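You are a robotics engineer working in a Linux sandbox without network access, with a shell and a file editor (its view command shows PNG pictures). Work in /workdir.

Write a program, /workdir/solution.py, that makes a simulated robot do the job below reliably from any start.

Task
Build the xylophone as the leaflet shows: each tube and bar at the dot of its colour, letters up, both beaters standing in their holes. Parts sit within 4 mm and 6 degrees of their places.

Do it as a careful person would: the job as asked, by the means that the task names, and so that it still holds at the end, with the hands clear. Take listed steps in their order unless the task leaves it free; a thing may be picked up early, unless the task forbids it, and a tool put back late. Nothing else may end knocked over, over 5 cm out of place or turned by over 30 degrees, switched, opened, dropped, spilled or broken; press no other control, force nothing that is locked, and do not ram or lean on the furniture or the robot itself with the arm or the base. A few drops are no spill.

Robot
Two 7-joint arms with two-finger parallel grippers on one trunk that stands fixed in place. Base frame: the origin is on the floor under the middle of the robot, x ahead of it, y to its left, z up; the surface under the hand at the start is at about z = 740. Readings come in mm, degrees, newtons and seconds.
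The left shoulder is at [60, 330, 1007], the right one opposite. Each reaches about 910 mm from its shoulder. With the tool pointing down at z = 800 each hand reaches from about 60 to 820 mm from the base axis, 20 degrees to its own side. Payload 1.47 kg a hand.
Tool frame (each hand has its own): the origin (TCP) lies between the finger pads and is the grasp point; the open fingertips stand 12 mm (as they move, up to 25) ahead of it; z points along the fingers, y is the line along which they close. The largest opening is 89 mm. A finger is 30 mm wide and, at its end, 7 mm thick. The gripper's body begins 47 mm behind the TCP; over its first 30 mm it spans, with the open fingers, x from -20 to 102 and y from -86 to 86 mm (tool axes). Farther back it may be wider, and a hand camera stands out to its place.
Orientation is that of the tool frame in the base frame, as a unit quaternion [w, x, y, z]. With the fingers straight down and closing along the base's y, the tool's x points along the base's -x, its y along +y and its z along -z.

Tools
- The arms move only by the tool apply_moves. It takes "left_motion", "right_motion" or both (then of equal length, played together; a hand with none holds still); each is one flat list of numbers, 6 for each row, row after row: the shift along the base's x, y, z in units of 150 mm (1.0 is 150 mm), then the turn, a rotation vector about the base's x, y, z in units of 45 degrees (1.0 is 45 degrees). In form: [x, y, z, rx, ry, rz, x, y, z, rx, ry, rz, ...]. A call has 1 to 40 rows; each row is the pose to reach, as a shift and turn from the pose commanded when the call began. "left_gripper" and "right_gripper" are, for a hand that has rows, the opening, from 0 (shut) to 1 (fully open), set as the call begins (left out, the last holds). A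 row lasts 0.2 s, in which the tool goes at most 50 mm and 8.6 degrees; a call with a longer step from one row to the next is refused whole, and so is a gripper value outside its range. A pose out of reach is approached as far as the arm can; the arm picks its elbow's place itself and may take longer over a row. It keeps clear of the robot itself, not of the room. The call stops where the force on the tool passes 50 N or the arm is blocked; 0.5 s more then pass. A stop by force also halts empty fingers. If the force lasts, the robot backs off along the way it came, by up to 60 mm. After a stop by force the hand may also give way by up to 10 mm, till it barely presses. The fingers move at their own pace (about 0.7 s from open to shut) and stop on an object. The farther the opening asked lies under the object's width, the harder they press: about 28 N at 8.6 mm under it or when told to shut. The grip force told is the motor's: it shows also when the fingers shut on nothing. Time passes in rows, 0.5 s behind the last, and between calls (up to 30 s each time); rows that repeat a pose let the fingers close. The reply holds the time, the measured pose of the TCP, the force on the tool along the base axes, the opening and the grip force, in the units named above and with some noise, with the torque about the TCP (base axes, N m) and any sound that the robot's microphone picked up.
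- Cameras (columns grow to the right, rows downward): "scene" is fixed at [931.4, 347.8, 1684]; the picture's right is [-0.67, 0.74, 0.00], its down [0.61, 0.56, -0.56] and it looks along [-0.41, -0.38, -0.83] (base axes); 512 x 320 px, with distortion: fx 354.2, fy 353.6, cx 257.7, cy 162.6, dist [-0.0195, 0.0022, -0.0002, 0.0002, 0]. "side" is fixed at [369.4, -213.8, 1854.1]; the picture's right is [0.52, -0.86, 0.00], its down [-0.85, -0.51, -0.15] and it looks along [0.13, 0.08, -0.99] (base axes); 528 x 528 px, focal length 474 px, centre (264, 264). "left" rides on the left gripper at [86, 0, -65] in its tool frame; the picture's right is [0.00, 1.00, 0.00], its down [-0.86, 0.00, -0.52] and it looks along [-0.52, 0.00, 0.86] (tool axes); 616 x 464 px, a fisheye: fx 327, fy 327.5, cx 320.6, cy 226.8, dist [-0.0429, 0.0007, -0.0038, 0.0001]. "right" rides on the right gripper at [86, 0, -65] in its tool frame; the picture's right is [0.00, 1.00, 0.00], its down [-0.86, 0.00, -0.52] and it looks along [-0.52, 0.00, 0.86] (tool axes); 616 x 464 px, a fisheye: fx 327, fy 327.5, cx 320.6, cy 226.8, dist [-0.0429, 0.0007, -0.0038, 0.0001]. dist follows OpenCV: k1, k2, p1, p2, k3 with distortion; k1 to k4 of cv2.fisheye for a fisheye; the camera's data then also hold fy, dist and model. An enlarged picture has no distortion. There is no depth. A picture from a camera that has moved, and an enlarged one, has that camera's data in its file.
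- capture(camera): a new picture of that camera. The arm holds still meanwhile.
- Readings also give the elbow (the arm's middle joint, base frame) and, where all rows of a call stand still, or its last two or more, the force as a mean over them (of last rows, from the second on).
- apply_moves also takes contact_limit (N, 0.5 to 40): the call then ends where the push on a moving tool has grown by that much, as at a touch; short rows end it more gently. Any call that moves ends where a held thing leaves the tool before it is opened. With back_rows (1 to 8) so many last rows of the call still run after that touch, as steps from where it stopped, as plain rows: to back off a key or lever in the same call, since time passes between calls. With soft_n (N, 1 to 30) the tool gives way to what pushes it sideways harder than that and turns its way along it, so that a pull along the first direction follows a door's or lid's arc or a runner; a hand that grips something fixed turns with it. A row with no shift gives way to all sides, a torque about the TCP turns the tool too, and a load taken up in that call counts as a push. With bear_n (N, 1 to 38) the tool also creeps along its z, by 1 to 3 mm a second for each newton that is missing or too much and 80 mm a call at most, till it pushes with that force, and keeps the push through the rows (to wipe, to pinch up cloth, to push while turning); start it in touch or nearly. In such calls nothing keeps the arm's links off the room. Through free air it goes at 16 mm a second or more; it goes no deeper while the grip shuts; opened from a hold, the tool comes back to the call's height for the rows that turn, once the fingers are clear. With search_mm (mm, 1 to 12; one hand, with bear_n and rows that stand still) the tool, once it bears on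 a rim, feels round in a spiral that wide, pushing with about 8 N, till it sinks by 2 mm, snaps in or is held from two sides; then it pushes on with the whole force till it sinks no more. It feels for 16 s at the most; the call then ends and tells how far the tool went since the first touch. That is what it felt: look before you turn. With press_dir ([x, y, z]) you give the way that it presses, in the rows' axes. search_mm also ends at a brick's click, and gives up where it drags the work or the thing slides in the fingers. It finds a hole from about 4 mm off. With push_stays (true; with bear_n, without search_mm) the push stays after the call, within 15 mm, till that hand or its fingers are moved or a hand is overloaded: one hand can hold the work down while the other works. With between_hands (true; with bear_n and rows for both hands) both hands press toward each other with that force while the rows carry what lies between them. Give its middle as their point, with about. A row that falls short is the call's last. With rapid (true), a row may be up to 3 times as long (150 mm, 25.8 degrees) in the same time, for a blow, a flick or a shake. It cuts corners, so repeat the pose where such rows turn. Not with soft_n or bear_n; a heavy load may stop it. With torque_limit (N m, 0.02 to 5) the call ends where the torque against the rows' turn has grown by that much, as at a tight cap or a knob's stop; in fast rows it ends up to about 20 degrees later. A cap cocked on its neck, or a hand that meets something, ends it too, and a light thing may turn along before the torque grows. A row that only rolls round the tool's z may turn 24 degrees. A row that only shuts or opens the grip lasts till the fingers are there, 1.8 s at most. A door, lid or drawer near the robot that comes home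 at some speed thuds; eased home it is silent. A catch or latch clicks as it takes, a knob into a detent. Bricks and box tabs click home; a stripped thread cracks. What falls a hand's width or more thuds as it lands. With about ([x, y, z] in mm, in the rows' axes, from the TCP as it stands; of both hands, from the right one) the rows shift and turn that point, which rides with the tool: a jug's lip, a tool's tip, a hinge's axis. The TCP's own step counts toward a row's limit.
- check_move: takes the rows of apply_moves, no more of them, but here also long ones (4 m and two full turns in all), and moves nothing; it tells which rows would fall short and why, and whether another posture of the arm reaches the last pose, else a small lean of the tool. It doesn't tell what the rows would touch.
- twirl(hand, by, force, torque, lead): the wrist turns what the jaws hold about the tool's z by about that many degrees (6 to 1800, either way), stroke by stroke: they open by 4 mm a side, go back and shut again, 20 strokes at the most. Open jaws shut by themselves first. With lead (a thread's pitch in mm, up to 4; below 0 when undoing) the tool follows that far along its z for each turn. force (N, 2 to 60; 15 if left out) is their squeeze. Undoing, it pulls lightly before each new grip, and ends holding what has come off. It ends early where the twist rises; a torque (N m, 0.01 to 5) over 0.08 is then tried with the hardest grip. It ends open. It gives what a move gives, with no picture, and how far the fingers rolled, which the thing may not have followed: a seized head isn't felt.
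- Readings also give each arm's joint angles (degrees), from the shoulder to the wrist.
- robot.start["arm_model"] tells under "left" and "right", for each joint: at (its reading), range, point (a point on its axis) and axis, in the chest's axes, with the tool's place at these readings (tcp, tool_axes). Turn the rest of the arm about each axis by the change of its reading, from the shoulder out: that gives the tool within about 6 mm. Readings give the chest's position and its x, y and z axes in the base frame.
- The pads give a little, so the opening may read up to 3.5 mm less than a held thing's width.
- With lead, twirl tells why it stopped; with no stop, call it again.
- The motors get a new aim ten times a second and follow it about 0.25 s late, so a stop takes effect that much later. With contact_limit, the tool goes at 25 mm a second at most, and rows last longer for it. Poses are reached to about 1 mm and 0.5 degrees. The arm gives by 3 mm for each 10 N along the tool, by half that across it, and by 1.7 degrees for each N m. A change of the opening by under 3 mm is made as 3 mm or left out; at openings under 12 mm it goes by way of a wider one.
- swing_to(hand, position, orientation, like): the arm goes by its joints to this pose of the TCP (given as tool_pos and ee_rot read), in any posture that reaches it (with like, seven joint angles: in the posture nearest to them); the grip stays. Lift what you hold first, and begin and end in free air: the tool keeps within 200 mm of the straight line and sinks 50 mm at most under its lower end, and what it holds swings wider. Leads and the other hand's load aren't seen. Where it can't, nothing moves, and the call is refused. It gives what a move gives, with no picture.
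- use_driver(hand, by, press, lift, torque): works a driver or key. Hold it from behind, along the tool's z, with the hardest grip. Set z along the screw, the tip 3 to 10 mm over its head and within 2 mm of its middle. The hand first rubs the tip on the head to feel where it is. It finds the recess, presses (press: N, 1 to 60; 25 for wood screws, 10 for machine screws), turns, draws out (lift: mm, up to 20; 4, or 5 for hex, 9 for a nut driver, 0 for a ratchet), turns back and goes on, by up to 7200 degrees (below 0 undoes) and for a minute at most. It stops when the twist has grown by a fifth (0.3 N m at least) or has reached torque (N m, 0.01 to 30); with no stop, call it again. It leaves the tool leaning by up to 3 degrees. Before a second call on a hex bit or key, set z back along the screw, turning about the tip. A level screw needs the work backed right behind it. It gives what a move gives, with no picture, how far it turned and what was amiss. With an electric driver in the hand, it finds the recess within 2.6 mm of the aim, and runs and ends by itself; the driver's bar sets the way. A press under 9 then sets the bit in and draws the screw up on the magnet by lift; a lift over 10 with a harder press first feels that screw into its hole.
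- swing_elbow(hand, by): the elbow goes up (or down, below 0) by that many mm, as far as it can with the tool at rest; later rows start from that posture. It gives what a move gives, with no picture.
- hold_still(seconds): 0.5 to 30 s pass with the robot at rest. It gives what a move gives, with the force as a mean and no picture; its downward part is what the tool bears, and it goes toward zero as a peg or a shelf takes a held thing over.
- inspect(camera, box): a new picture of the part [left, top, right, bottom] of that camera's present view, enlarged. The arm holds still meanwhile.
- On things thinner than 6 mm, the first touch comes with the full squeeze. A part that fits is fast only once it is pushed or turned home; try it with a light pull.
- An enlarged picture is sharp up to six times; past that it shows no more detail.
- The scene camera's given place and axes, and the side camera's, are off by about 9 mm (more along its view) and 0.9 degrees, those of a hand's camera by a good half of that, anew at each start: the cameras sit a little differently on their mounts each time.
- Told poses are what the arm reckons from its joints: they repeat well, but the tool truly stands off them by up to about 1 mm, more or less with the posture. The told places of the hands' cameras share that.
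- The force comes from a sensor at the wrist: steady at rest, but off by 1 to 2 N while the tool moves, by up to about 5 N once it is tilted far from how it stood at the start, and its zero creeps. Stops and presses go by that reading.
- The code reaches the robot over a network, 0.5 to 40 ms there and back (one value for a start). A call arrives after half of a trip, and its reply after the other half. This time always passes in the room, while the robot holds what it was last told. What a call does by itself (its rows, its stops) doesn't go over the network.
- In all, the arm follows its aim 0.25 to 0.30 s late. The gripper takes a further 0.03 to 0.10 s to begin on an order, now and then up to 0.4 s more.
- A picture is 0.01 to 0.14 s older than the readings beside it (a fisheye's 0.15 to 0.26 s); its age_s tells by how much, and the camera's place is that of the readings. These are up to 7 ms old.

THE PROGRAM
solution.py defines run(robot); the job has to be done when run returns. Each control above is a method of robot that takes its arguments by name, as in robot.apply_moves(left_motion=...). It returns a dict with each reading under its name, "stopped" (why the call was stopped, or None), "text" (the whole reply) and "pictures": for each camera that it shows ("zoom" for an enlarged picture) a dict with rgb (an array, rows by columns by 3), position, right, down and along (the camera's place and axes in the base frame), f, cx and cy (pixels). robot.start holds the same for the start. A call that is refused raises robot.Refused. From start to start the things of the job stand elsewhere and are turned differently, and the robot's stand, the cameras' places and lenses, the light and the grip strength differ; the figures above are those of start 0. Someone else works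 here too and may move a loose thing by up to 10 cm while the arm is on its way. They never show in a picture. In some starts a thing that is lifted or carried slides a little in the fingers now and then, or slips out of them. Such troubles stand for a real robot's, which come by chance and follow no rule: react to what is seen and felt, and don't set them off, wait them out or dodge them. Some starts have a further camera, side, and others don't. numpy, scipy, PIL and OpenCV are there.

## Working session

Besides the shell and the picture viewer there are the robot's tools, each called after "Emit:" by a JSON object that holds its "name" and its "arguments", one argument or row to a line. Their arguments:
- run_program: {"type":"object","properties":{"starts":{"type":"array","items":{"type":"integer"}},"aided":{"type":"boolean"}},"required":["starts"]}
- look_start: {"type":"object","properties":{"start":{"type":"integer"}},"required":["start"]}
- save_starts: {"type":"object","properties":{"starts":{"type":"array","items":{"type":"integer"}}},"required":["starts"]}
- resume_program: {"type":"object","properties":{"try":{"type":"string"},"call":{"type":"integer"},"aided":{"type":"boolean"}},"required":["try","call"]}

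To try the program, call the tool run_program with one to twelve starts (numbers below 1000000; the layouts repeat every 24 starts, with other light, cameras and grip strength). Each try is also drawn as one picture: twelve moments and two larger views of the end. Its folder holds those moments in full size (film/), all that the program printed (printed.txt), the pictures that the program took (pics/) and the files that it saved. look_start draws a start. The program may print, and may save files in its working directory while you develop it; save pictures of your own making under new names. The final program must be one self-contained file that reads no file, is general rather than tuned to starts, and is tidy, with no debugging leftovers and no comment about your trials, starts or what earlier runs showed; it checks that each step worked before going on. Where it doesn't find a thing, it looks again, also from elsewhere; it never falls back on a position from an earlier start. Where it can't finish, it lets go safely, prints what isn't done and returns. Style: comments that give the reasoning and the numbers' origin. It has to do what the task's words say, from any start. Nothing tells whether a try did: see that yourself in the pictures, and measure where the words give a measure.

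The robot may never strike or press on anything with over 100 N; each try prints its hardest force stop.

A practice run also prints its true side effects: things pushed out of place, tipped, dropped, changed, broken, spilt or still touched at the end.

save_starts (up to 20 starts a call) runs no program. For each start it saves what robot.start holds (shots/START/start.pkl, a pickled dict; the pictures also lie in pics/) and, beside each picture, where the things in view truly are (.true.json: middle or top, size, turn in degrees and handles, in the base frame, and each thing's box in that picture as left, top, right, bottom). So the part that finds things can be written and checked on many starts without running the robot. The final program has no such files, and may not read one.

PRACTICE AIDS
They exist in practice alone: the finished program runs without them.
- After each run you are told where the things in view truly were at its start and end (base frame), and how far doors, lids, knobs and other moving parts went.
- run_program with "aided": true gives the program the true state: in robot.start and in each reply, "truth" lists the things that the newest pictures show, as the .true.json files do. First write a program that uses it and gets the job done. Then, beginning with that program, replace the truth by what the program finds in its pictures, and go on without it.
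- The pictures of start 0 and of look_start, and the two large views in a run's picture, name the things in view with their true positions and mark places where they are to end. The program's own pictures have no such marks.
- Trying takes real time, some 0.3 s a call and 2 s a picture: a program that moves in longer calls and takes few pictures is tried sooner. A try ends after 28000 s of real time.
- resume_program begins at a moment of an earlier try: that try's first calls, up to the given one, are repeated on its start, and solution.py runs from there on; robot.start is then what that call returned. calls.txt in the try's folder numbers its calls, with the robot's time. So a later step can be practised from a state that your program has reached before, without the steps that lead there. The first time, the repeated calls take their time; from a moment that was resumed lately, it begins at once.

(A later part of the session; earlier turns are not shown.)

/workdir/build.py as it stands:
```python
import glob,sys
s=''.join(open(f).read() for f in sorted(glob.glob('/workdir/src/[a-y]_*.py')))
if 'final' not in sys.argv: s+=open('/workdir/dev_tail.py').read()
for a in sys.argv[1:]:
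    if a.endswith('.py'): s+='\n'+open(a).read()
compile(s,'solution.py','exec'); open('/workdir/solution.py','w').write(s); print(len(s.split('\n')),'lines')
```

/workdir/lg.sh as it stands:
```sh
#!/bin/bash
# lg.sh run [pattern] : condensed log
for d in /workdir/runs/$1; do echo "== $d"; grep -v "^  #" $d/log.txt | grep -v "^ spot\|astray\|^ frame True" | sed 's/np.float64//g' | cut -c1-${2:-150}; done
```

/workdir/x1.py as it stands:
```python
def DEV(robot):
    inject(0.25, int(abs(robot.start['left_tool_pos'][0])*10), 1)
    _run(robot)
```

Emit:
{"name": "run_program", "arguments": {
  "starts": [73,82,86,90,95,74,78,83]
}}

```text
start 73: the program ran to its end; ended at 679 s after 387 calls; force stops 0; side effects: none; picture: runs/020_start73/film.png
truly, at the start (base frame, mm): xylophone frame middle [607.0, 10.0, 810.0], turned 17.0 degrees; red resonator middle [635.0, 325.0, 788.0], turned -90.0 degrees; red bar middle [581.0, -330.0, 760.0], turned 180.0 degrees; orange resonator middle [495.0, 245.0, 783.0], turned -90.0 degrees; orange bar middle [786.0, -350.0, 758.0], turned 21.0 degrees; yellow resonator middle [614.0, 177.0, 774.0], turned -179.0 degrees; yellow bar middle [465.0, -330.0, 760.0], turned 180.0 degrees; green resonator middle [446.0, 193.0, 769.0], turned 45.0 degrees; green bar middle [639.0, -330.0, 760.0], turned 180.0 degrees; blue resonator middle [445.0, 379.0, 766.0], turned 26.0 degrees; blue bar middle [523.0, -330.0, 760.0], turned 180.0 degrees; purple resonator middle [560.0, 184.0, 761.0], turned -13.0 degrees; purple bar middle [697.0, -330.0, 760.0], turned 180.0 degrees; xylophone beater middle [705.0, 325.0, 837.0], turned -90.0 degrees; xylophone beater middle [705.0, 245.0, 837.0], turned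 -90.0 degrees; bar board middle [610.0, -330.0, 746.0], turned -90.0 degrees
truly, at the end (base frame, mm): xylophone frame middle [607.0, 10.0, 810.0], turned 17.0 degrees; red resonator middle [476.0, -30.0, 809.0], turned -134.0 degrees; red bar middle [476.0, -30.0, 865.0], turned -163.0 degrees; orange resonator middle [520.0, -17.0, 814.0], turned -133.0 degrees; orange bar middle [520.0, -17.0, 865.0], turned -163.0 degrees; yellow resonator middle [564.0, -4.0, 818.0], turned 167.0 degrees; yellow bar middle [564.0, -4.0, 865.0], turned -163.0 degrees; green resonator middle [607.0, 10.0, 823.0], turned 47.0 degrees; green bar middle [607.0, 9.0, 865.0], turned -163.0 degrees; blue resonator middle [651.0, 22.0, 826.0], turned -4.0 degrees; blue bar middle [652.0, 23.0, 865.0], turned -163.0 degrees; purple resonator middle [696.0, 36.0, 830.0], turned -13.0 degrees; purple bar middle [695.0, 37.0, 865.0], turned -164.0 degrees; xylophone beater middle [757.0, 19.0, 883.0], turned -148.0 degrees; xylophone beater middle [739.0, 84.0, 883.0], turned -103.0 degrees; recorder foot joint middle [530.0, 480.0, 762.0], turned -90.0 degrees
The xylophone is built.

start 82: the program ran to its end; ended at 841 s after 454 calls; force stops 0; side effects: none; picture: runs/020_start82/film.png
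truly, at the start (base frame, mm): xylophone frame middle [653.0, -35.0, 810.0], turned -92.0 degrees; red resonator middle [639.0, 320.0, 788.0], turned -88.0 degrees; red bar middle [581.0, -330.0, 760.0], turned 180.0 degrees; orange resonator middle [486.0, 145.0, 778.0], turned -64.0 degrees; orange bar middle [789.0, -363.0, 753.0], turned -5.0 degrees; yellow resonator middle [642.0, 240.0, 779.0], turned -88.0 degrees; yellow bar middle [465.0, -330.0, 760.0], turned 180.0 degrees; green resonator middle [569.0, 318.0, 774.0], turned -88.0 degrees; green bar middle [639.0, -330.0, 760.0], turned 180.0 degrees; blue resonator middle [588.0, 375.0, 766.0], turned -8.0 degrees; blue bar middle [523.0, -330.0, 760.0], turned 180.0 degrees; purple resonator middle [572.0, 238.0, 766.0], turned -88.0 degrees; purple bar middle [697.0, -330.0, 760.0], turned 180.0 degrees; xylophone beater middle [711.0, 324.0, 838.0], turned -88.0 degrees; xylophone beater middle [711.0, 242.0, 838.0], turned -88.0 degrees; tube board middle [600.0, 279.0, 762.0], turned -88.0 degrees
truly, at the end (base frame, mm): xylophone frame middle [653.0, -35.0, 810.0], turned -92.0 degrees; red resonator middle [658.0, 102.0, 809.0], turned -105.0 degrees; red bar middle [658.0, 103.0, 865.0], turned 88.0 degrees; orange resonator middle [656.0, 56.0, 814.0], turned -52.0 degrees; orange bar middle [657.0, 58.0, 865.0], turned 88.0 degrees; yellow resonator middle [654.0, 11.0, 818.0], turned -92.0 degrees; yellow bar middle [655.0, 10.0, 865.0], turned -93.0 degrees; green resonator middle [653.0, -35.0, 823.0], turned -92.0 degrees; green bar middle [653.0, -34.0, 865.0], turned -92.0 degrees; blue resonator middle [652.0, -81.0, 826.0], turned -23.0 degrees; blue bar middle [652.0, -80.0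, 865.0], turned -92.0 degrees; purple resonator middle [649.0, -126.0, 830.0], turned -3.0 degrees; purple bar middle [650.0, -127.0, 865.0], turned -92.0 degrees; xylophone beater middle [682.0, -183.0, 882.0], turned -120.0 degrees; xylophone beater middle [610.0, -180.0, 883.0], turned -90.0 degrees; recorder foot joint middle [530.0, 480.0, 762.0], turned -90.0 degrees
blue tube: the fingers shut to 0 mm, not 33
orange bar: the fingers shut to 0 mm, not 33
orange bar: the right arm was stopped: stopped in row 3 (right hand): the held thing left the tool
orange bar: the right arm was stopped: stopped in row 3 (right hand): the held thing left the tool
orange bar: the fingers met something on the way down
The xylophone is built.

start 86: the program ran to its end; ended at 699 s after 367 calls; force stops 0; side effects: none; picture: runs/020_start86/film.png
truly, at the start (base frame, mm): xylophone frame middle [660.0, 38.0, 810.0], turned -7.0 degrees; red resonator middle [734.0, 480.0, 783.0], turned 96.0 degrees; red bar middle [631.0, -230.0, 760.0], turned 180.0 degrees; orange resonator middle [684.0, 344.0, 783.0], turned -165.0 degrees; orange bar middle [814.0, -158.0, 756.0], turned -174.0 degrees; yellow resonator middle [691.0, 222.0, 774.0], turned -75.0 degrees; yellow bar middle [515.0, -230.0, 760.0], turned 180.0 degrees; green resonator middle [615.0, 425.0, 774.0], turned -90.0 degrees; green bar middle [689.0, -230.0, 760.0], turned 180.0 degrees; blue resonator middle [495.0, 453.0, 766.0], turned 130.0 degrees; blue bar middle [573.0, -230.0, 760.0], turned 180.0 degrees; purple resonator middle [564.0, 230.0, 761.0], turned -21.0 degrees; purple bar middle [747.0, -230.0, 760.0], turned 180.0 degrees; xylophone beater middle [757.0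, 427.0, 838.0], turned -90.0 degrees; xylophone beater middle [755.0, 345.0, 837.0], turned -90.0 degrees; bar board middle [660.0, -230.0, 746.0], turned -90.0 degrees
truly, at the end (base frame, mm): xylophone frame middle [660.0, 38.0, 810.0], turned -7.0 degrees; red resonator middle [523.0, 54.0, 809.0], turned 46.0 degrees; red bar middle [522.0, 54.0, 865.0], turned 173.0 degrees; orange resonator middle [569.0, 49.0, 814.0], turned -82.0 degrees; orange bar middle [568.0, 49.0, 865.0], turned 173.0 degrees; yellow resonator middle [614.0, 43.0, 818.0], turned -97.0 degrees; yellow bar middle [615.0, 43.0, 865.0], turned 173.0 degrees; green resonator middle [660.0, 38.0, 823.0], turned -97.0 degrees; green bar middle [659.0, 37.0, 865.0], turned 173.0 degrees; blue resonator middle [705.0, 32.0, 826.0], turned -163.0 degrees; blue bar middle [705.0, 33.0, 865.0], turned 174.0 degrees; purple resonator middle [751.0, 27.0, 830.0], turned -84.0 degrees; purple bar middle [750.0, 27.0, 865.0], turned 173.0 degrees; xylophone beater middle [800.0, -13.0, 883.0], turned -127.0 degrees; xylophone beater middle [810.0, 56.0, 882.0], turned -81.0 degrees; recorder foot joint middle [580.0, 580.0, 762.0], turned -90.0 degrees
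The xylophone is built.

start 90: the program ran to its end; ended at 665 s after 370 calls; force stops 0; side effects: none; picture: runs/020_start90/film.png
truly, at the start (base frame, mm): xylophone frame middle [614.0, 30.0, 810.0], turned -86.0 degrees; red resonator middle [566.0, 430.0, 783.0], turned -29.0 degrees; red bar middle [599.0, -279.0, 760.0], turned 180.0 degrees; orange resonator middle [488.0, 184.0, 778.0], turned 64.0 degrees; orange bar middle [773.0, -177.0, 754.0], turned -175.0 degrees; yellow resonator middle [635.0, 295.0, 779.0], turned -90.0 degrees; yellow bar middle [483.0, -279.0, 760.0], turned 180.0 degrees; green resonator middle [565.0, 375.0, 774.0], turned -90.0 degrees; green bar middle [657.0, -279.0, 760.0], turned 180.0 degrees; blue resonator middle [495.0, 375.0, 771.0], turned -90.0 degrees; blue bar middle [541.0, -279.0, 760.0], turned 180.0 degrees; purple resonator middle [565.0, 295.0, 766.0], turned -90.0 degrees; purple bar middle [715.0, -279.0, 760.0], turned 180.0 degrees; xylophone beater middle [705.0, 375.0, 838.0], turned -90.0 degrees; xylophone beater middle [705.0, 295.0, 837.0], turned -90.0 degrees
truly, at the end (base frame, mm): xylophone frame middle [614.0, 30.0, 810.0], turned -86.0 degrees; red resonator middle [603.0, 169.0, 809.0], turned -56.0 degrees; red bar middle [604.0, 169.0, 865.0], turned 94.0 degrees; orange resonator middle [607.0, 122.0, 814.0], turned 69.0 degrees; orange bar middle [607.0, 122.0, 865.0], turned 94.0 degrees; yellow resonator middle [610.0, 76.0, 818.0], turned -101.0 degrees; yellow bar middle [610.0, 76.0, 865.0], turned 94.0 degrees; green resonator middle [614.0, 30.0, 823.0], turned -116.0 degrees; green bar middle [613.0, 30.0, 865.0], turned 94.0 degrees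; blue resonator middle [617.0, -16.0, 826.0], turned -116.0 degrees; blue bar middle [617.0, -16.0, 865.0], turned 94.0 degrees; purple resonator middle [621.0, -61.0, 830.0], turned 4.0 degrees; purple bar middle [621.0, -62.0, 865.0], turned 94.0 degrees; xylophone beater middle [659.0, -114.0, 882.0], turned -101.0 degrees; xylophone beater middle [591.0, -120.0, 883.0], turned -101.0 degrees; recorder foot joint middle [529.0, 530.0, 762.0], turned -90.0 degrees
The xylophone is built.

start 95: the program ran to its end; ended at 683 s after 383 calls; force stops 0; side effects: none; picture: runs/020_start95/film.png
truly, at the start (base frame, mm): xylophone frame middle [670.0, -29.0, 810.0], turned -180.0 degrees; red resonator middle [685.0, 275.0, 788.0], turned -90.0 degrees; red bar middle [638.0, -357.0, 760.0], turned 176.0 degrees; orange resonator middle [599.0, 117.0, 778.0], turned -122.0 degrees; orange bar middle [829.0, -303.0, 757.0], turned 5.0 degrees; yellow resonator middle [535.0, 91.0, 774.0], turned -158.0 degrees; yellow bar middle [523.0, -350.0, 760.0], turned 176.0 degrees; green resonator middle [515.0, 329.0, 769.0], turned -49.0 degrees; green bar middle [696.0, -361.0, 760.0], turned 176.0 degrees; blue resonator middle [639.0, 331.0, 766.0], turned -79.0 degrees; blue bar middle [581.0, -354.0, 760.0], turned 176.0 degrees; purple resonator middle [732.0, 98.0, 761.0], turned -30.0 degrees; purple bar middle [754.0, -364.0, 760.0], turned 176.0 degrees; xylophone beater middle [755.0, 275.0, 838.0], turned -90.0 degrees; xylophone beater middle [755.0, 195.0, 837.0], turned -90.0 degrees; recorder middle joint middle [517.0, 505.0, 760.0], turned -90.0 degrees
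truly, at the end (base frame, mm): xylophone frame middle [670.0, -29.0, 810.0], turned -180.0 degrees; red resonator middle [808.0, -28.0, 809.0], turned -60.0 degrees; red bar middle [808.0, -28.0, 865.0], turned -180.0 degrees; orange resonator middle [762.0, -29.0, 814.0], turned -45.0 degrees; orange bar middle [762.0, -28.0, 865.0], turned 0.0 degrees; yellow resonator middle [717.0, -29.0, 818.0], turned -131.0 degrees; yellow bar middle [716.0, -28.0, 865.0], turned 179.0 degrees; green resonator middle [670.0, -30.0, 823.0], turned -57.0 degrees; green bar middle [671.0, -30.0, 865.0], turned -180.0 degrees; blue resonator middle [624.0, -29.0, 826.0], turned -89.0 degrees; blue bar middle [624.0, -31.0, 865.0], turned -180.0 degrees; purple resonator middle [578.0, -30.0, 830.0], turned -60.0 degrees; purple bar middle [579.0, -30.0, 865.0], turned 179.0 degrees; xylophone beater middle [521.0, 6.0, 883.0], turned -90.0 degrees; xylophone beater middle [524.0, -65.0, 882.0], turned -105.0 degrees; recorder middle joint middle [517.0, 505.0, 760.0], turned -90.0 degrees
orange bar: the fingers met something on the way down
The xylophone is built.

start 74: the program ran to its end; ended at 667 s after 365 calls; force stops 0; side effects: none; picture: runs/020_start74/film.png
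truly, at the start (base frame, mm): xylophone frame middle [654.0, -23.0, 810.0], turned 16.0 degrees; red resonator middle [699.0, 326.0, 788.0], turned -90.0 degrees; red bar middle [641.0, -320.0, 760.0], turned -179.0 degrees; orange resonator middle [572.0, 135.0, 778.0], turned -27.0 degrees; orange bar middle [815.0, -315.0, 760.0], turned -179.0 degrees; yellow resonator middle [699.0, 246.0, 779.0], turned -90.0 degrees; yellow bar middle [525.0, -357.0, 760.0], turned -3.0 degrees; green resonator middle [629.0, 326.0, 774.0], turned -90.0 degrees; green bar middle [699.0, -318.0, 760.0], turned -179.0 degrees; blue resonator middle [501.0, 368.0, 766.0], turned -142.0 degrees; blue bar middle [583.0, -321.0, 760.0], turned -179.0 degrees; purple resonator middle [629.0, 246.0, 766.0], turned -90.0 degrees; purple bar middle [757.0, -317.0, 760.0], turned -179.0 degrees; xylophone beater middle [768.0, 327.0, 838.0], turned -90.0 degrees; xylophone beater middle [769.0, 247.0, 837.0], turned -90.0 degrees; recorder middle joint middle [517.0, 555.0, 760.0], turned -90.0 degrees
truly, at the end (base frame, mm): xylophone frame middle [654.0, -23.0, 810.0], turned 16.0 degrees; red resonator middle [522.0, -61.0, 809.0], turned -118.0 degrees; red bar middle [522.0, -61.0, 865.0], turned -164.0 degrees; orange resonator middle [566.0, -49.0, 814.0], turned -25.0 degrees; orange bar middle [567.0, -48.0, 865.0], turned 16.0 degrees; yellow resonator middle [611.0, -35.0, 818.0], turned -118.0 degrees; yellow bar middle [610.0, -35.0, 865.0], turned 16.0 degrees; green resonator middle [654.0, -23.0, 823.0], turned -118.0 degrees; green bar middle [653.0, -23.0, 865.0], turned 17.0 degrees; blue resonator middle [699.0, -10.0, 826.0], turned -167.0 degrees; blue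 bar middle [698.0, -11.0, 865.0], turned -164.0 degrees; purple resonator middle [743.0, 3.0, 830.0], turned -90.0 degrees; purple bar middle [742.0, 2.0, 865.0], turned -164.0 degrees; xylophone beater middle [804.0, -18.0, 883.0], turned -103.0 degrees; xylophone beater middle [788.0, 52.0, 883.0], turned -134.0 degrees; recorder middle joint middle [517.0, 555.0, 760.0], turned -90.0 degrees
The xylophone is built.

start 78: the program ran to its end; ended at 706 s after 390 calls; force stops 0; side effects: none; picture: runs/020_start78/film.png
truly, at the start (base frame, mm): xylophone frame middle [674.0, -23.0, 810.0], turned -69.0 degrees; red resonator middle [635.0, 325.0, 788.0], turned -90.0 degrees; red bar middle [581.0, -330.0, 760.0], turned 180.0 degrees; orange resonator middle [493.0, 150.0, 778.0], turned 168.0 degrees; orange bar middle [755.0, -330.0, 760.0], turned 180.0 degrees; yellow resonator middle [635.0, 245.0, 779.0], turned -90.0 degrees; yellow bar middle [469.0, -280.0, 758.0], turned 4.0 degrees; green resonator middle [565.0, 325.0, 774.0], turned -90.0 degrees; green bar middle [639.0, -330.0, 760.0], turned 180.0 degrees; blue resonator middle [548.0, 381.0, 766.0], turned -9.0 degrees; blue bar middle [523.0, -330.0, 760.0], turned 180.0 degrees; purple resonator middle [565.0, 245.0, 766.0], turned -90.0 degrees; purple bar middle [697.0, -330.0, 760.0], turned 180.0 degrees; xylophone beater middle [707.0, 326.0, 838.0], turned -90.0 degrees; xylophone beater middle [705.0, 244.0, 838.0], turned -90.0 degrees; bar board middle [610.0, -330.0, 746.0], turned -90.0 degrees
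truly, at the end (base frame, mm): xylophone frame middle [674.0, -23.0, 810.0], turned -69.0 degrees; red resonator middle [625.0, 105.0, 809.0], turned -99.0 degrees; red bar middle [624.0, 105.0, 865.0], turned 111.0 degrees; orange resonator middle [641.0, 63.0, 814.0], turned 172.0 degrees; orange bar middle [641.0, 63.0, 865.0], turned 112.0 degrees; yellow resonator middle [658.0, 20.0, 818.0], turned -98.0 degrees; yellow bar middle [658.0, 21.0, 865.0], turned -69.0 degrees; green resonator middle [674.0, -23.0, 823.0], turned -99.0 degrees; green bar middle [674.0, -23.0, 865.0], turned 111.0 degrees; blue resonator middle [691.0, -65.0, 826.0], turned -23.0 degrees; blue bar middle [691.0, -66.0, 865.0], turned 112.0 degrees; purple resonator middle [708.0, -108.0, 830.0], turned -85.0 degrees; purple bar middle [707.0, -108.0, 865.0], turned 111.0 degrees; xylophone beater middle [694.0, -175.0, 883.0], turned -114.0 degrees; xylophone beater middle [760.0, -146.0, 882.0], turned -129.0 degrees; recorder foot joint middle [530.0, 480.0, 762.0], turned -90.0 degrees
blue tube: the left arm was stopped: stopped in row 8 (left hand): the held thing left the tool
The xylophone is built.

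start 83: the program ran to its end; ended at 687 s after 391 calls; force stops 0; side effects: none; picture: runs/020_start83/film.png
truly, at the start (base frame, mm): xylophone frame middle [658.0, 48.0, 810.0], turned 15.0 degrees; red resonator middle [706.0, 429.0, 788.0], turned -92.0 degrees; red bar middle [629.0, -225.0, 760.0], turned -179.0 degrees; orange resonator middle [641.0, 280.0, 778.0], turned -70.0 degrees; orange bar middle [813.0, -256.0, 760.0], turned -13.0 degrees; yellow resonator middle [737.0, 233.0, 774.0], turned -153.0 degrees; yellow bar middle [513.0, -227.0, 760.0], turned -179.0 degrees; green resonator middle [636.0, 431.0, 774.0], turned -92.0 degrees; green bar middle [687.0, -225.0, 760.0], turned -179.0 degrees; blue resonator middle [566.0, 434.0, 771.0], turned -92.0 degrees; blue bar middle [571.0, -226.0, 760.0], turned -179.0 degrees; purple resonator middle [581.0, 247.0, 761.0], turned 105.0 degrees; purple bar middle [745.0, -224.0, 760.0], turned -179.0 degrees; xylophone beater middle [775.0, 426.0, 837.0], turned -92.0 degrees; xylophone beater middle [772.0, 346.0, 837.0], turned -92.0 degrees; bar board middle [658.0, -225.0, 746.0], turned -89.0 degrees
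truly, at the end (base frame, mm): xylophone frame middle [658.0, 48.0, 810.0], turned 15.0 degrees; red resonator middle [525.0, 13.0, 809.0], turned -128.0 degrees; red bar middle [524.0, 13.0, 865.0], turned -165.0 degrees; orange resonator middle [569.0, 24.0, 814.0], turned -83.0 degrees; orange bar middle [569.0, 24.0, 865.0], turned 15.0 degrees; yellow resonator middle [614.0, 37.0, 818.0], turned -165.0 degrees; yellow bar middle [614.0, 37.0, 865.0], turned -165.0 degrees; green resonator middle [658.0, 49.0, 823.0], turned -135.0 degrees; green bar middle [658.0, 48.0, 865.0], turned -165.0 degrees; blue resonator middle [703.0, 61.0, 826.0], turned -135.0 degrees; blue bar middle [702.0, 61.0, 865.0], turned -166.0 degrees; purple resonator middle [748.0, 72.0, 830.0], turned -14.0 degrees; purple bar middle [747.0, 72.0, 865.0], turned -164.0 degrees; xylophone beater middle [810.0, 53.0, 883.0], turned -78.0 degrees; xylophone beater middle [791.0, 120.0, 882.0], turned -107.0 degrees; recorder foot joint middle [580.0, 580.0, 762.0], turned -90.0 degrees
red tube: the left arm was stopped: stopped in row 5 (left hand): the held thing left the tool
The xylophone is built.
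```

```bash
cd /workdir; ./lg.sh 020_start82 150 | awk '/INSTALL blue tube/{f=1} /INSTALL purple tube/{f=0} /INSTALL orange bar/{f=1} /INSTALL yellow bar/{f=0} f'; ./lg.sh 020_start95 150 | awk '/INSTALL orange bar/{f=1} /INSTALL yellow bar/{f=0} f'; for d in runs/020_*; do echo $d $(grep -c "peck MISS" $d/log.txt) $(grep -c "CHECK-NO" $d/log.txt) $(tail -1 $d/log.txt); done
```

```text
INSTALL blue tube call 142 cpu 52
 close v33 0.99 [587 375 791] 
 PICK 2.0 l az-60 tilt33 lean-0 open 49 direct
SETBACK #148 the fingers shut to 0 mm, not 33
 close v35 0.8 [678 397 791] 
 close v36 0.81 [678 396 791] 
 close v37 1.0 [678 396 791] 
 PICK 2.0 l az-60 tilt33 lean-0 open 49 direct
 grip v38 0.99/92 best0.99 [-0.1 0.8 -0.3 0 -0.1 0] 
 grip v39 1.00/92 best1.00 [0 0.3 0.2 0 -0.1 0] 
 peck in az-77 tilt33 lean0
 let go [650 -81 857] tilt 0
 CHECK v40 blue tube 1.0 [0.9 0.3 1.1 -0.2 -0.8 0] 
INSTALL orange bar call 226 cpu 104
 close v49 0.89 [793 -364 761] 
 PICK 13.3 r az51 tilt45 lean-19 open 76 direct
SETBACK #232 the fingers shut to 0 mm, not 33
 close v51 0.95 [817 -372 757] 
 close v52 0.98 [817 -371 755] 
 PICK 7.2 r az60 tilt30 lean0 open 59 direct
SETBACK #247 the right arm was stopped: stopped in row 3 (right hand): the held thing left the tool
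 SPOT v54 orange bar 0.94 [802 -364 758] 
 close v55 0.94 [801 -366 755] 
 close v56 0.98 [801 -366 755] 
 PICK 7.6 r az70 tilt30 lean-0 open 59 direct
SETBACK #266 the right arm was stopped: stopped in row 3 (right hand): the held thing left the tool
 SPOT v58 orange bar 0.94 [795 -363 758] 
 close v59 0.95 [794 -360 756] 
 close v60 0.9 [795 -361 756] 
 PICK 6.5 r az-92 tilt17 lean-6 open 49 direct
SETBACK #283 the fingers met something on the way down
 close v62 0.97 [795 -362 755] 
 PICK 7.3 r az-91 tilt16 lean-6 open 49 direct
 grip v63 0.90/91 best0.90 [-1.1 0.8 1.3 1.6 -1 -0.1] 
 grip v64 0.95/93 best0.95 [0.1 -0.1 0.6 -0.4 1.1 -0.1] 
 peck in az-2 tilt16 lean-5
 let go [656 58 872] tilt 0
 CHECK v65 orange bar 0.99 [0.1 0.7 0.6 0.4 -1.1 0.1] 
INSTALL orange bar call 207 cpu 80
 close v47 0.92 [830 -302 764] 
 close v48 0.93 [830 -301 764] 
 PICK 7.8 r az96 tilt10 lean15 open 51 direct
SETBACK #214 the fingers met something on the way down
 close v50 0.86 [830 -302 765] 
 PICK 7.8 r az96 tilt10 lean15 open 51 direct
 grip v51 0.81/117 best0.81 [0.3 -1.2 0.5 -1.7 1.1 -2.3] 
 grip v52 0.88/115 best0.89 [-0.1 -0.1 0 0 0 0.1] 
 peck in az88 tilt15 lean14
 let go [762 -28 874] tilt 0
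 CHECK v53 orange bar 0.84 [0.3 0.4 0 0.4 0.4 -0.2] 
runs/020_start73 2 0 END call 387 cpu 102
runs/020_start74 0 0 END call 365 cpu 124
runs/020_start78 0 0 END call 390 cpu 92
runs/020_start82 0 0 END call 454 cpu 143
runs/020_start83 0 0 END call 391 cpu 104
runs/020_start86 0 0 END call 367 cpu 132
runs/020_start90 0 0 END call 370 cpu 83
runs/020_start95 0 0 END call 383 cpu 97
```

View /workdir/runs/020_start82/film.png

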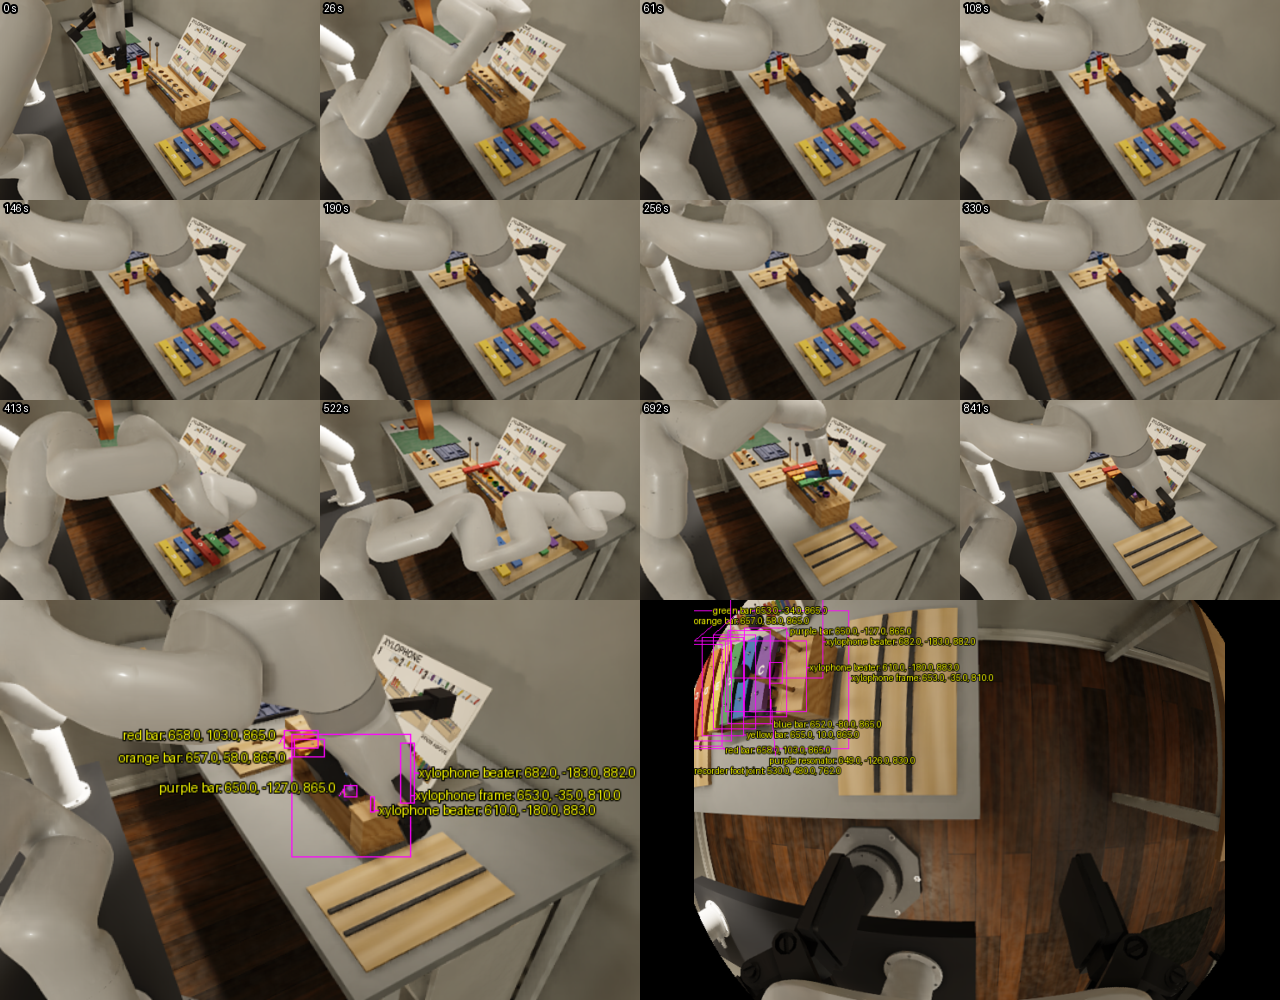

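```bash
cd /workdir; python3 build.py x1.py
```

```text
2085 lines
```

Emit:
{"name": "run_program", "arguments": {
  "starts": [58,62,27,29,31,33],
  "aided": true
}}

```text
start 58: the program ran to its end; ended at 1242 s after 578 calls; force stops 0; side effects: none; picture: runs/021_start58/film.png
truly, at the start (base frame, mm): xylophone frame middle [653.0, -35.0, 810.0], turned -92.0 degrees; red resonator middle [639.0, 320.0, 788.0], turned -88.0 degrees; red bar middle [581.0, -330.0, 760.0], turned 180.0 degrees; orange resonator middle [486.0, 146.0, 778.0], turned -64.0 degrees; orange bar middle [790.0, -363.0, 753.0], turned -5.0 degrees; yellow resonator middle [641.0, 240.0, 779.0], turned -88.0 degrees; yellow bar middle [465.0, -330.0, 760.0], turned 180.0 degrees; green resonator middle [569.0, 318.0, 774.0], turned -88.0 degrees; green bar middle [639.0, -330.0, 760.0], turned 180.0 degrees; blue resonator middle [587.0, 376.0, 766.0], turned -8.0 degrees; blue bar middle [523.0, -330.0, 760.0], turned 180.0 degrees; purple resonator middle [571.0, 238.0, 766.0], turned -88.0 degrees; purple bar middle [697.0, -330.0, 760.0], turned 180.0 degrees; xylophone beater middle [711.0, 324.0, 838.0], turned -88.0 degrees; xylophone beater middle [711.0, 242.0, 838.0], turned -88.0 degrees
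truly, at the end (base frame, mm): xylophone frame middle [653.0, -35.0, 810.0], turned -92.0 degrees; red resonator middle [658.0, 103.0, 809.0], turned -105.0 degrees; red bar middle [657.0, 104.0, 865.0], turned 88.0 degrees; orange resonator middle [656.0, 58.0, 814.0], turned 172.0 degrees; orange bar middle [656.0, 57.0, 865.0], turned -91.0 degrees; yellow resonator middle [654.0, 12.0, 818.0], turned -108.0 degrees; yellow bar middle [655.0, 12.0, 865.0], turned -92.0 degrees; green resonator middle [652.0, -34.0, 823.0], turned -120.0 degrees; green bar middle [652.0, -35.0, 865.0], turned -93.0 degrees; blue resonator middle [651.0, -81.0, 826.0], turned -148.0 degrees; blue bar middle [652.0, -81.0, 865.0], turned -91.0 degrees; purple resonator middle [650.0, -126.0, 830.0], turned 44.0 degrees; purple bar middle [650.0, -127.0, 865.0], turned -92.0 degrees; xylophone beater middle [681.0, -181.0, 883.0], turned -36.0 degrees; xylophone beater middle [610.0, -180.0, 883.0], turned -91.0 degrees; recorder foot joint middle [531.0, 480.0, 762.0], turned -90.0 degrees
orange tube: injected drop
purple tube: injected drop
orange bar: the fingers shut to 0 mm, not 33
orange bar: the fingers shut to 0 mm, not 33
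orange bar: it isn't seen well in the fingers
beater 1: injected drop
The xylophone is built.

start 62: the program ran to its end; ended at 1483 s after 598 calls; force stops 0; side effects: none; picture: runs/021_start62/film.png
truly, at the start (base frame, mm): xylophone frame middle [660.0, 38.0, 810.0], turned -7.0 degrees; red resonator middle [734.0, 480.0, 783.0], turned 96.0 degrees; red bar middle [631.0, -230.0, 760.0], turned 180.0 degrees; orange resonator middle [684.0, 344.0, 783.0], turned -165.0 degrees; orange bar middle [814.0, -158.0, 756.0], turned -174.0 degrees; yellow resonator middle [691.0, 222.0, 774.0], turned -75.0 degrees; yellow bar middle [515.0, -230.0, 760.0], turned 180.0 degrees; green resonator middle [615.0, 425.0, 774.0], turned -90.0 degrees; green bar middle [689.0, -230.0, 760.0], turned 180.0 degrees; blue resonator middle [495.0, 453.0, 766.0], turned 130.0 degrees; blue bar middle [573.0, -230.0, 760.0], turned 180.0 degrees; purple resonator middle [564.0, 230.0, 761.0], turned -21.0 degrees; purple bar middle [747.0, -230.0, 760.0], turned 180.0 degrees; xylophone beater middle [757.0, 427.0, 838.0], turned -90.0 degrees; xylophone beater middle [755.0, 345.0, 837.0], turned -90.0 degrees; bar board middle [660.0, -230.0, 746.0], turned -90.0 degrees
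truly, at the end (base frame, mm): xylophone frame middle [660.0, 38.0, 810.0], turned -7.0 degrees; red resonator middle [523.0, 54.0, 809.0], turned 53.0 degrees; red bar middle [523.0, 54.0, 865.0], turned 174.0 degrees; orange resonator middle [568.0, 49.0, 814.0], turned -77.0 degrees; orange bar middle [568.0, 49.0, 865.0], turned 174.0 degrees; yellow resonator middle [614.0, 43.0, 818.0], turned -112.0 degrees; yellow bar middle [614.0, 43.0, 865.0], turned -7.0 degrees; green resonator middle [660.0, 38.0, 823.0], turned -125.0 degrees; green bar middle [661.0, 38.0, 865.0], turned 173.0 degrees; blue resonator middle [706.0, 32.0, 826.0], turned 174.0 degrees; blue bar middle [705.0, 32.0, 865.0], turned 172.0 degrees; purple resonator middle [751.0, 28.0, 830.0], turned -127.0 degrees; purple bar middle [751.0, 27.0, 865.0], turned 173.0 degrees; xylophone beater middle [802.0, -15.0, 883.0], turned -127.0 degrees; xylophone beater middle [810.0, 56.0, 882.0], turned -112.0 degrees; recorder foot joint middle [580.0, 580.0, 762.0], turned -90.0 degrees
orange tube: injected drop
orange tube: the fingers met something on the way down
orange tube: the fingers met something on the way down
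orange tube: the fingers met something on the way down
green tube: injected drop
yellow bar: injected drop
yellow bar: the fingers met something on the way down
yellow bar: the fingers met something on the way down
green bar: the right arm was stopped: stopped in row 5 (right hand): the held thing left the tool
The xylophone is built.

start 27: the program ran to its end; ended at 1701 s after 440 calls; force stops 0; side effects: none; picture: runs/021_start27/film.png
truly, at the start (base frame, mm): xylophone frame middle [604.0, -9.0, 810.0], turned 32.0 degrees; red resonator middle [635.0, 325.0, 788.0], turned -90.0 degrees; red bar middle [572.0, -327.0, 760.0], turned 178.0 degrees; orange resonator middle [498.0, 188.0, 778.0], turned 134.0 degrees; orange bar middle [758.0, -267.0, 757.0], turned 166.0 degrees; yellow resonator middle [620.0, 180.0, 774.0], turned 104.0 degrees; yellow bar middle [456.0, -322.0, 760.0], turned 178.0 degrees; green resonator middle [565.0, 325.0, 774.0], turned -90.0 degrees; green bar middle [630.0, -329.0, 760.0], turned 178.0 degrees; blue resonator middle [495.0, 325.0, 771.0], turned -90.0 degrees; blue bar middle [514.0, -325.0, 760.0], turned 178.0 degrees; purple resonator middle [565.0, 245.0, 766.0], turned -90.0 degrees; purple bar middle [684.0, -292.0, 759.0], turned -176.0 degrees; xylophone beater middle [705.0, 325.0, 838.0], turned -90.0 degrees; xylophone beater middle [705.0, 245.0, 837.0], turned -90.0 degrees; tube board middle [595.0, 285.0, 762.0], turned -90.0 degrees
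truly, at the end (base frame, mm): xylophone frame middle [604.0, -9.0, 810.0], turned 32.0 degrees; red resonator middle [487.0, -82.0, 809.0], turned -118.0 degrees; red bar middle [572.0, -327.0, 760.0], turned 178.0 degrees; orange resonator middle [526.0, -58.0, 814.0], turned 137.0 degrees; orange bar middle [758.0, -267.0, 757.0], turned 166.0 degrees; yellow resonator middle [609.0, 93.0, 763.0], turned 42.0 degrees; yellow bar middle [456.0, -322.0, 760.0], turned 178.0 degrees; green resonator middle [565.0, 326.0, 774.0], turned -90.0 degrees; green bar middle [630.0, -329.0, 760.0], turned 178.0 degrees; blue resonator middle [495.0, 326.0, 771.0], turned -90.0 degrees; blue bar middle [514.0, -325.0, 760.0], turned 178.0 degrees; purple resonator middle [561.0, 250.0, 769.0], turned -91.0 degrees; purple bar middle [684.0, -292.0, 759.0], turned -176.0 degrees; xylophone beater middle [705.0, 326.0, 837.0], turned -90.0 degrees; xylophone beater middle [705.0, 246.0, 837.0], turned -90.0 degrees; tube board middle [595.0, 286.0, 762.0], turned -90.0 degrees
yellow tube: injected drop
tion.py", line 1144, in move
    stopped = self.play(path[i], path[i + 1:i + 23], **options)
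  File "solution.py", line 1134, in play
    return self.call("apply_moves", **{f"{self.side}_motion": np.ravel(rows).tolist()}, **options)
           ~~~~~~~~~^^^^^^^^^^^^^^^^^^^^^^^^^^^^^^^^^^^^^^^^^^^^^^^^^^^^^^^^^^^^^^^^^^^^^^^^^^^^^^
  File "solution.py", line 2012, in g
    if after: after(self,r,*a,**k)
              ~~~~~^^^^^^^^^^^^^^^
  File "solution.py", line 2018, in _call
    if _calls[0]>CAP[0] or _time.process_time()>CAP[1]: raise RuntimeError('development cap')
                                                        ^^^^^^^^^^^^^^^^^^^^^^^^^^^^^^^^^^^^^
RuntimeError: development cap

start 29: the program ran to its end; ended at 2249 s after 1101 calls; force stops 0; side effects: rec rest tipped; rec rest was pushed out of place; rec head was pushed out of place; rec foot was pushed out of place; rec middle was pushed out of place; picture: runs/021_start29/film.png
truly, at the start (base frame, mm): xylophone frame middle [601.0, -8.0, 810.0], turned 2.0 degrees; red resonator middle [651.0, 374.0, 788.0], turned -89.0 degrees; red bar middle [581.0, -280.0, 760.0], turned -180.0 degrees; orange resonator middle [513.0, 291.0, 783.0], turned -89.0 degrees; orange bar middle [773.0, -229.0, 758.0], turned -4.0 degrees; yellow resonator middle [663.0, 173.0, 774.0], turned -172.0 degrees; yellow bar middle [465.0, -280.0, 760.0], turned -180.0 degrees; green resonator middle [639.0, 427.0, 769.0], turned -133.0 degrees; green bar middle [639.0, -280.0, 760.0], turned -180.0 degrees; blue resonator middle [488.0, 425.0, 766.0], turned -108.0 degrees; blue bar middle [523.0, -280.0, 760.0], turned -180.0 degrees; purple resonator middle [580.0, 196.0, 761.0], turned -116.0 degrees; purple bar middle [697.0, -280.0, 760.0], turned -180.0 degrees; xylophone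 beater middle [723.0, 377.0, 838.0], turned -89.0 degrees; xylophone beater middle [723.0, 296.0, 838.0], turned -89.0 degrees; bar board middle [610.0, -280.0, 746.0], turned -90.0 degrees
truly, at the end (base frame, mm): xylophone frame middle [600.0, -10.0, 810.0], turned 2.0 degrees; red resonator middle [462.0, -15.0, 809.0], turned -135.0 degrees; red bar middle [461.0, -14.0, 866.0], turned -178.0 degrees; orange resonator middle [548.0, 216.0, 755.0], turned 135.0 degrees; orange bar middle [773.0, -229.0, 758.0], turned -4.0 degrees; yellow resonator middle [554.0, -11.0, 818.0], turned -161.0 degrees; yellow bar middle [554.0, -11.0, 871.0], turned -178.0 degrees; green resonator middle [600.0, -10.0, 823.0], turned -58.0 degrees; green bar middle [639.0, -280.0, 760.0], turned 180.0 degrees; blue resonator middle [646.0, -8.0, 826.0], turned -118.0 degrees; blue bar middle [523.0, -280.0, 760.0], turned 180.0 degrees; purple resonator middle [692.0, -7.0, 830.0], turned -118.0 degrees; purple bar middle [697.0, -280.0, 760.0], turned 180.0 degrees; xylophone beater middle [723.0, 377.0, 838.0], turned -89.0 degrees; xylophone beater middle [723.0, 295.0, 837.0], turned -89.0 degrees; recorder head joint middle [533.0, -42.0, 853.0], turned 5.0 degrees
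orange tube: the left arm was stopped: stopped in row 5 (left hand): the held thing left the tool
orange tube: the left arm was stopped: stopped in row 22 (left hand): the held thing left the tool
orange tube: no hand has room and reach to take it
orange tube: no hand has room and reach to take it
orange tube: no hand has room and reach to take it
yellow tube: the left arm was stopped: stopped in row 5 (left hand): the held thing left the tool
yellow tube: it slipped out of the fingers
yellow tube: the fingers met something on the way down
green tube: injected drop
green tube: the fingers shut to 0 mm, not 33
green tube: the arm doesn't reach there
green tube: it doesn't go in
green tube: it can't be put there as it is held
yellow bar: injected drop
yellow bar: it isn't seen in its place
yellow bar: it isn't seen in its place
yellow bar: it isn't seen in its place
yellow bar: it isn't seen in its place
yellow bar: it isn't seen in its place
yellow bar: it isn't seen in its place
yellow bar: it isn't seen in its place
yellow bar: it isn't seen in its place
yellow bar: it isn't seen in its place
yellow bar: the left arm was stopped: stopped in row 5 (left hand): the held thing left the tool
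yellow bar: it isn't seen in its place
yellow bar: the left arm was stopped: stopped in row 7 (left hand): the held thing left the tool
yellow bar: the fingers met something on the way down
yellow bar: it isn't seen in its place
yellow bar: it isn't seen in its place
yellow bar: it isn't seen in its place
play(self.tool, [self.tool] * 3, opening)
    ~~~~~~~~~^^^^^^^^^^^^^^^^^^^^^^^^^^^^^^^^^^^^^
  File "solution.py", line 1134, in play
    return self.call("apply_moves", **{f"{self.side}_motion": np.ravel(rows).tolist()}, **options)
           ~~~~~~~~~^^^^^^^^^^^^^^^^^^^^^^^^^^^^^^^^^^^^^^^^^^^^^^^^^^^^^^^^^^^^^^^^^^^^^^^^^^^^^^
  File "solution.py", line 2012, in g
    if after: after(self,r,*a,**k)
              ~~~~~^^^^^^^^^^^^^^^
  File "solution.py", line 2018, in _call
    if _calls[0]>CAP[0] or _time.process_time()>CAP[1]: raise RuntimeError('development cap')
                                                        ^^^^^^^^^^^^^^^^^^^^^^^^^^^^^^^^^^^^^
RuntimeError: development cap

start 31: the program ran to its end; ended at 806 s after 429 calls; force stops 0; side effects: none; picture: runs/021_start31/film.png
truly, at the start (base frame, mm): xylophone frame middle [612.0, -39.0, 810.0], turned 162.0 degrees; red resonator middle [446.0, 290.0, 783.0], turned -91.0 degrees; red bar middle [579.0, -303.0, 760.0], turned 174.0 degrees; orange resonator middle [536.0, 157.0, 778.0], turned -41.0 degrees; orange bar middle [752.0, -320.0, 760.0], turned 174.0 degrees; yellow resonator middle [595.0, 164.0, 774.0], turned -78.0 degrees; yellow bar middle [463.0, -291.0, 760.0], turned 174.0 degrees; green resonator middle [565.0, 325.0, 774.0], turned -90.0 degrees; green bar middle [637.0, -308.0, 760.0], turned 174.0 degrees; blue resonator middle [581.0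, 381.0, 766.0], turned -100.0 degrees; blue bar middle [521.0, -297.0, 760.0], turned 174.0 degrees; purple resonator middle [565.0, 245.0, 766.0], turned -90.0 degrees; purple bar middle [694.0, -314.0, 760.0], turned 174.0 degrees; xylophone beater middle [707.0, 326.0, 838.0], turned -90.0 degrees; xylophone beater middle [705.0, 244.0, 838.0], turned -90.0 degrees; bar board middle [608.0, -305.0, 746.0], turned -96.0 degrees
truly, at the end (base frame, mm): xylophone frame middle [612.0, -39.0, 810.0], turned 162.0 degrees; red resonator middle [744.0, -82.0, 809.0], turned -79.0 degrees; red bar middle [743.0, -80.0, 865.0], turned 162.0 degrees; orange resonator middle [700.0, -67.0, 814.0], turned -28.0 degrees; orange bar middle [700.0, -67.0, 865.0], turned 161.0 degrees; yellow resonator middle [656.0, -52.0, 818.0], turned -81.0 degrees; yellow bar middle [656.0, -54.0, 865.0], turned 163.0 degrees; green resonator middle [613.0, -39.0, 823.0], turned -55.0 degrees; green bar middle [613.0, -39.0, 865.0], turned 163.0 degrees; blue resonator middle [569.0, -24.0, 826.0], turned -137.0 degrees; blue bar middle [569.0, -24.0, 865.0], turned 161.0 degrees; purple resonator middle [525.0, -11.0, 830.0], turned -108.0 degrees; purple bar middle [526.0, -10.0, 865.0], turned 162.0 degrees; xylophone beater middle [485.0, 41.0, 883.0], turned -93.0 degrees; xylophone beater middle [463.0, -29.0, 883.0], turned -107.0 degrees; recorder foot joint middle [530.0, 480.0, 762.0], turned -90.0 degrees
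green tube: injected drop
blue bar: injected drop
The xylophone is built.

start 33: the program ran to its end; ended at 2345 s after 773 calls; force stops 0; side effects: none; picture: runs/021_start33/film.png
truly, at the start (base frame, mm): xylophone frame middle [630.0, -1.0, 810.0], turned -110.0 degrees; red resonator middle [594.0, 326.0, 788.0], turned -90.0 degrees; red bar middle [531.0, -330.0, 760.0], turned 180.0 degrees; orange resonator middle [441.0, 190.0, 778.0], turned -54.0 degrees; orange bar middle [705.0, -330.0, 760.0], turned 180.0 degrees; yellow resonator middle [594.0, 246.0, 779.0], turned -90.0 degrees; yellow bar middle [415.0, -330.0, 760.0], turned 180.0 degrees; green resonator middle [524.0, 326.0, 774.0], turned -90.0 degrees; green bar middle [589.0, -330.0, 760.0], turned 180.0 degrees; blue resonator middle [396.0, 377.0, 766.0], turned -138.0 degrees; blue bar middle [472.0, -240.0, 754.0], turned 178.0 degrees; purple resonator middle [463.0, 127.0, 761.0], turned -49.0 degrees; purple bar middle [647.0, -330.0, 760.0], turned 180.0 degrees; xylophone beater middle [664.0, 326.0, 837.0], turned -90.0 degrees; xylophone beater middle [664.0, 246.0, 837.0], turned -90.0 degrees; tube board middle [554.0, 286.0, 762.0], turned -90.0 degrees
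truly, at the end (base frame, mm): xylophone frame middle [630.0, -1.0, 810.0], turned -110.0 degrees; red resonator middle [678.0, 127.0, 809.0], turned -110.0 degrees; red bar middle [531.0, -330.0, 760.0], turned 180.0 degrees; orange resonator middle [662.0, 85.0, 814.0], turned -132.0 degrees; orange bar middle [705.0, -330.0, 760.0], turned 180.0 degrees; yellow resonator middle [647.0, 41.0, 818.0], turned -110.0 degrees; yellow bar middle [415.0, -330.0, 760.0], turned 180.0 degrees; green resonator middle [631.0, -2.0, 823.0], turned 148.0 degrees; green bar middle [589.0, -330.0, 760.0], turned 180.0 degrees; blue resonator middle [396.0, 377.0, 766.0], turned -138.0 degrees; blue bar middle [472.0, -240.0, 754.0], turned 178.0 degrees; purple resonator middle [418.0, 82.0, 761.0], turned -37.0 degrees; purple bar middle [647.0, -330.0, 760.0], turned 180.0 degrees; xylophone beater middle [664.0, 327.0, 837.0], turned -89.0 degrees; xylophone beater middle [668.0, 244.0, 837.0], turned -75.0 degrees; recorder case middle [633.0, 559.0, 749.0], turned -91.0 degrees
orange tube: injected drop
green tube: injected drop
blue tube: the fingers met something on the way down
blue tube: it slipped out of the fingers
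tion.py", line 1144, in move
    stopped = self.play(path[i], path[i + 1:i + 23], **options)
  File "solution.py", line 1134, in play
    return self.call("apply_moves", **{f"{self.side}_motion": np.ravel(rows).tolist()}, **options)
           ~~~~~~~~~^^^^^^^^^^^^^^^^^^^^^^^^^^^^^^^^^^^^^^^^^^^^^^^^^^^^^^^^^^^^^^^^^^^^^^^^^^^^^^
  File "solution.py", line 2012, in g
    if after: after(self,r,*a,**k)
              ~~~~~^^^^^^^^^^^^^^^
  File "solution.py", line 2018, in _call
    if _calls[0]>CAP[0] or _time.process_time()>CAP[1]: raise RuntimeError('development cap')
                                                        ^^^^^^^^^^^^^^^^^^^^^^^^^^^^^^^^^^^^^
RuntimeError: development cap
```

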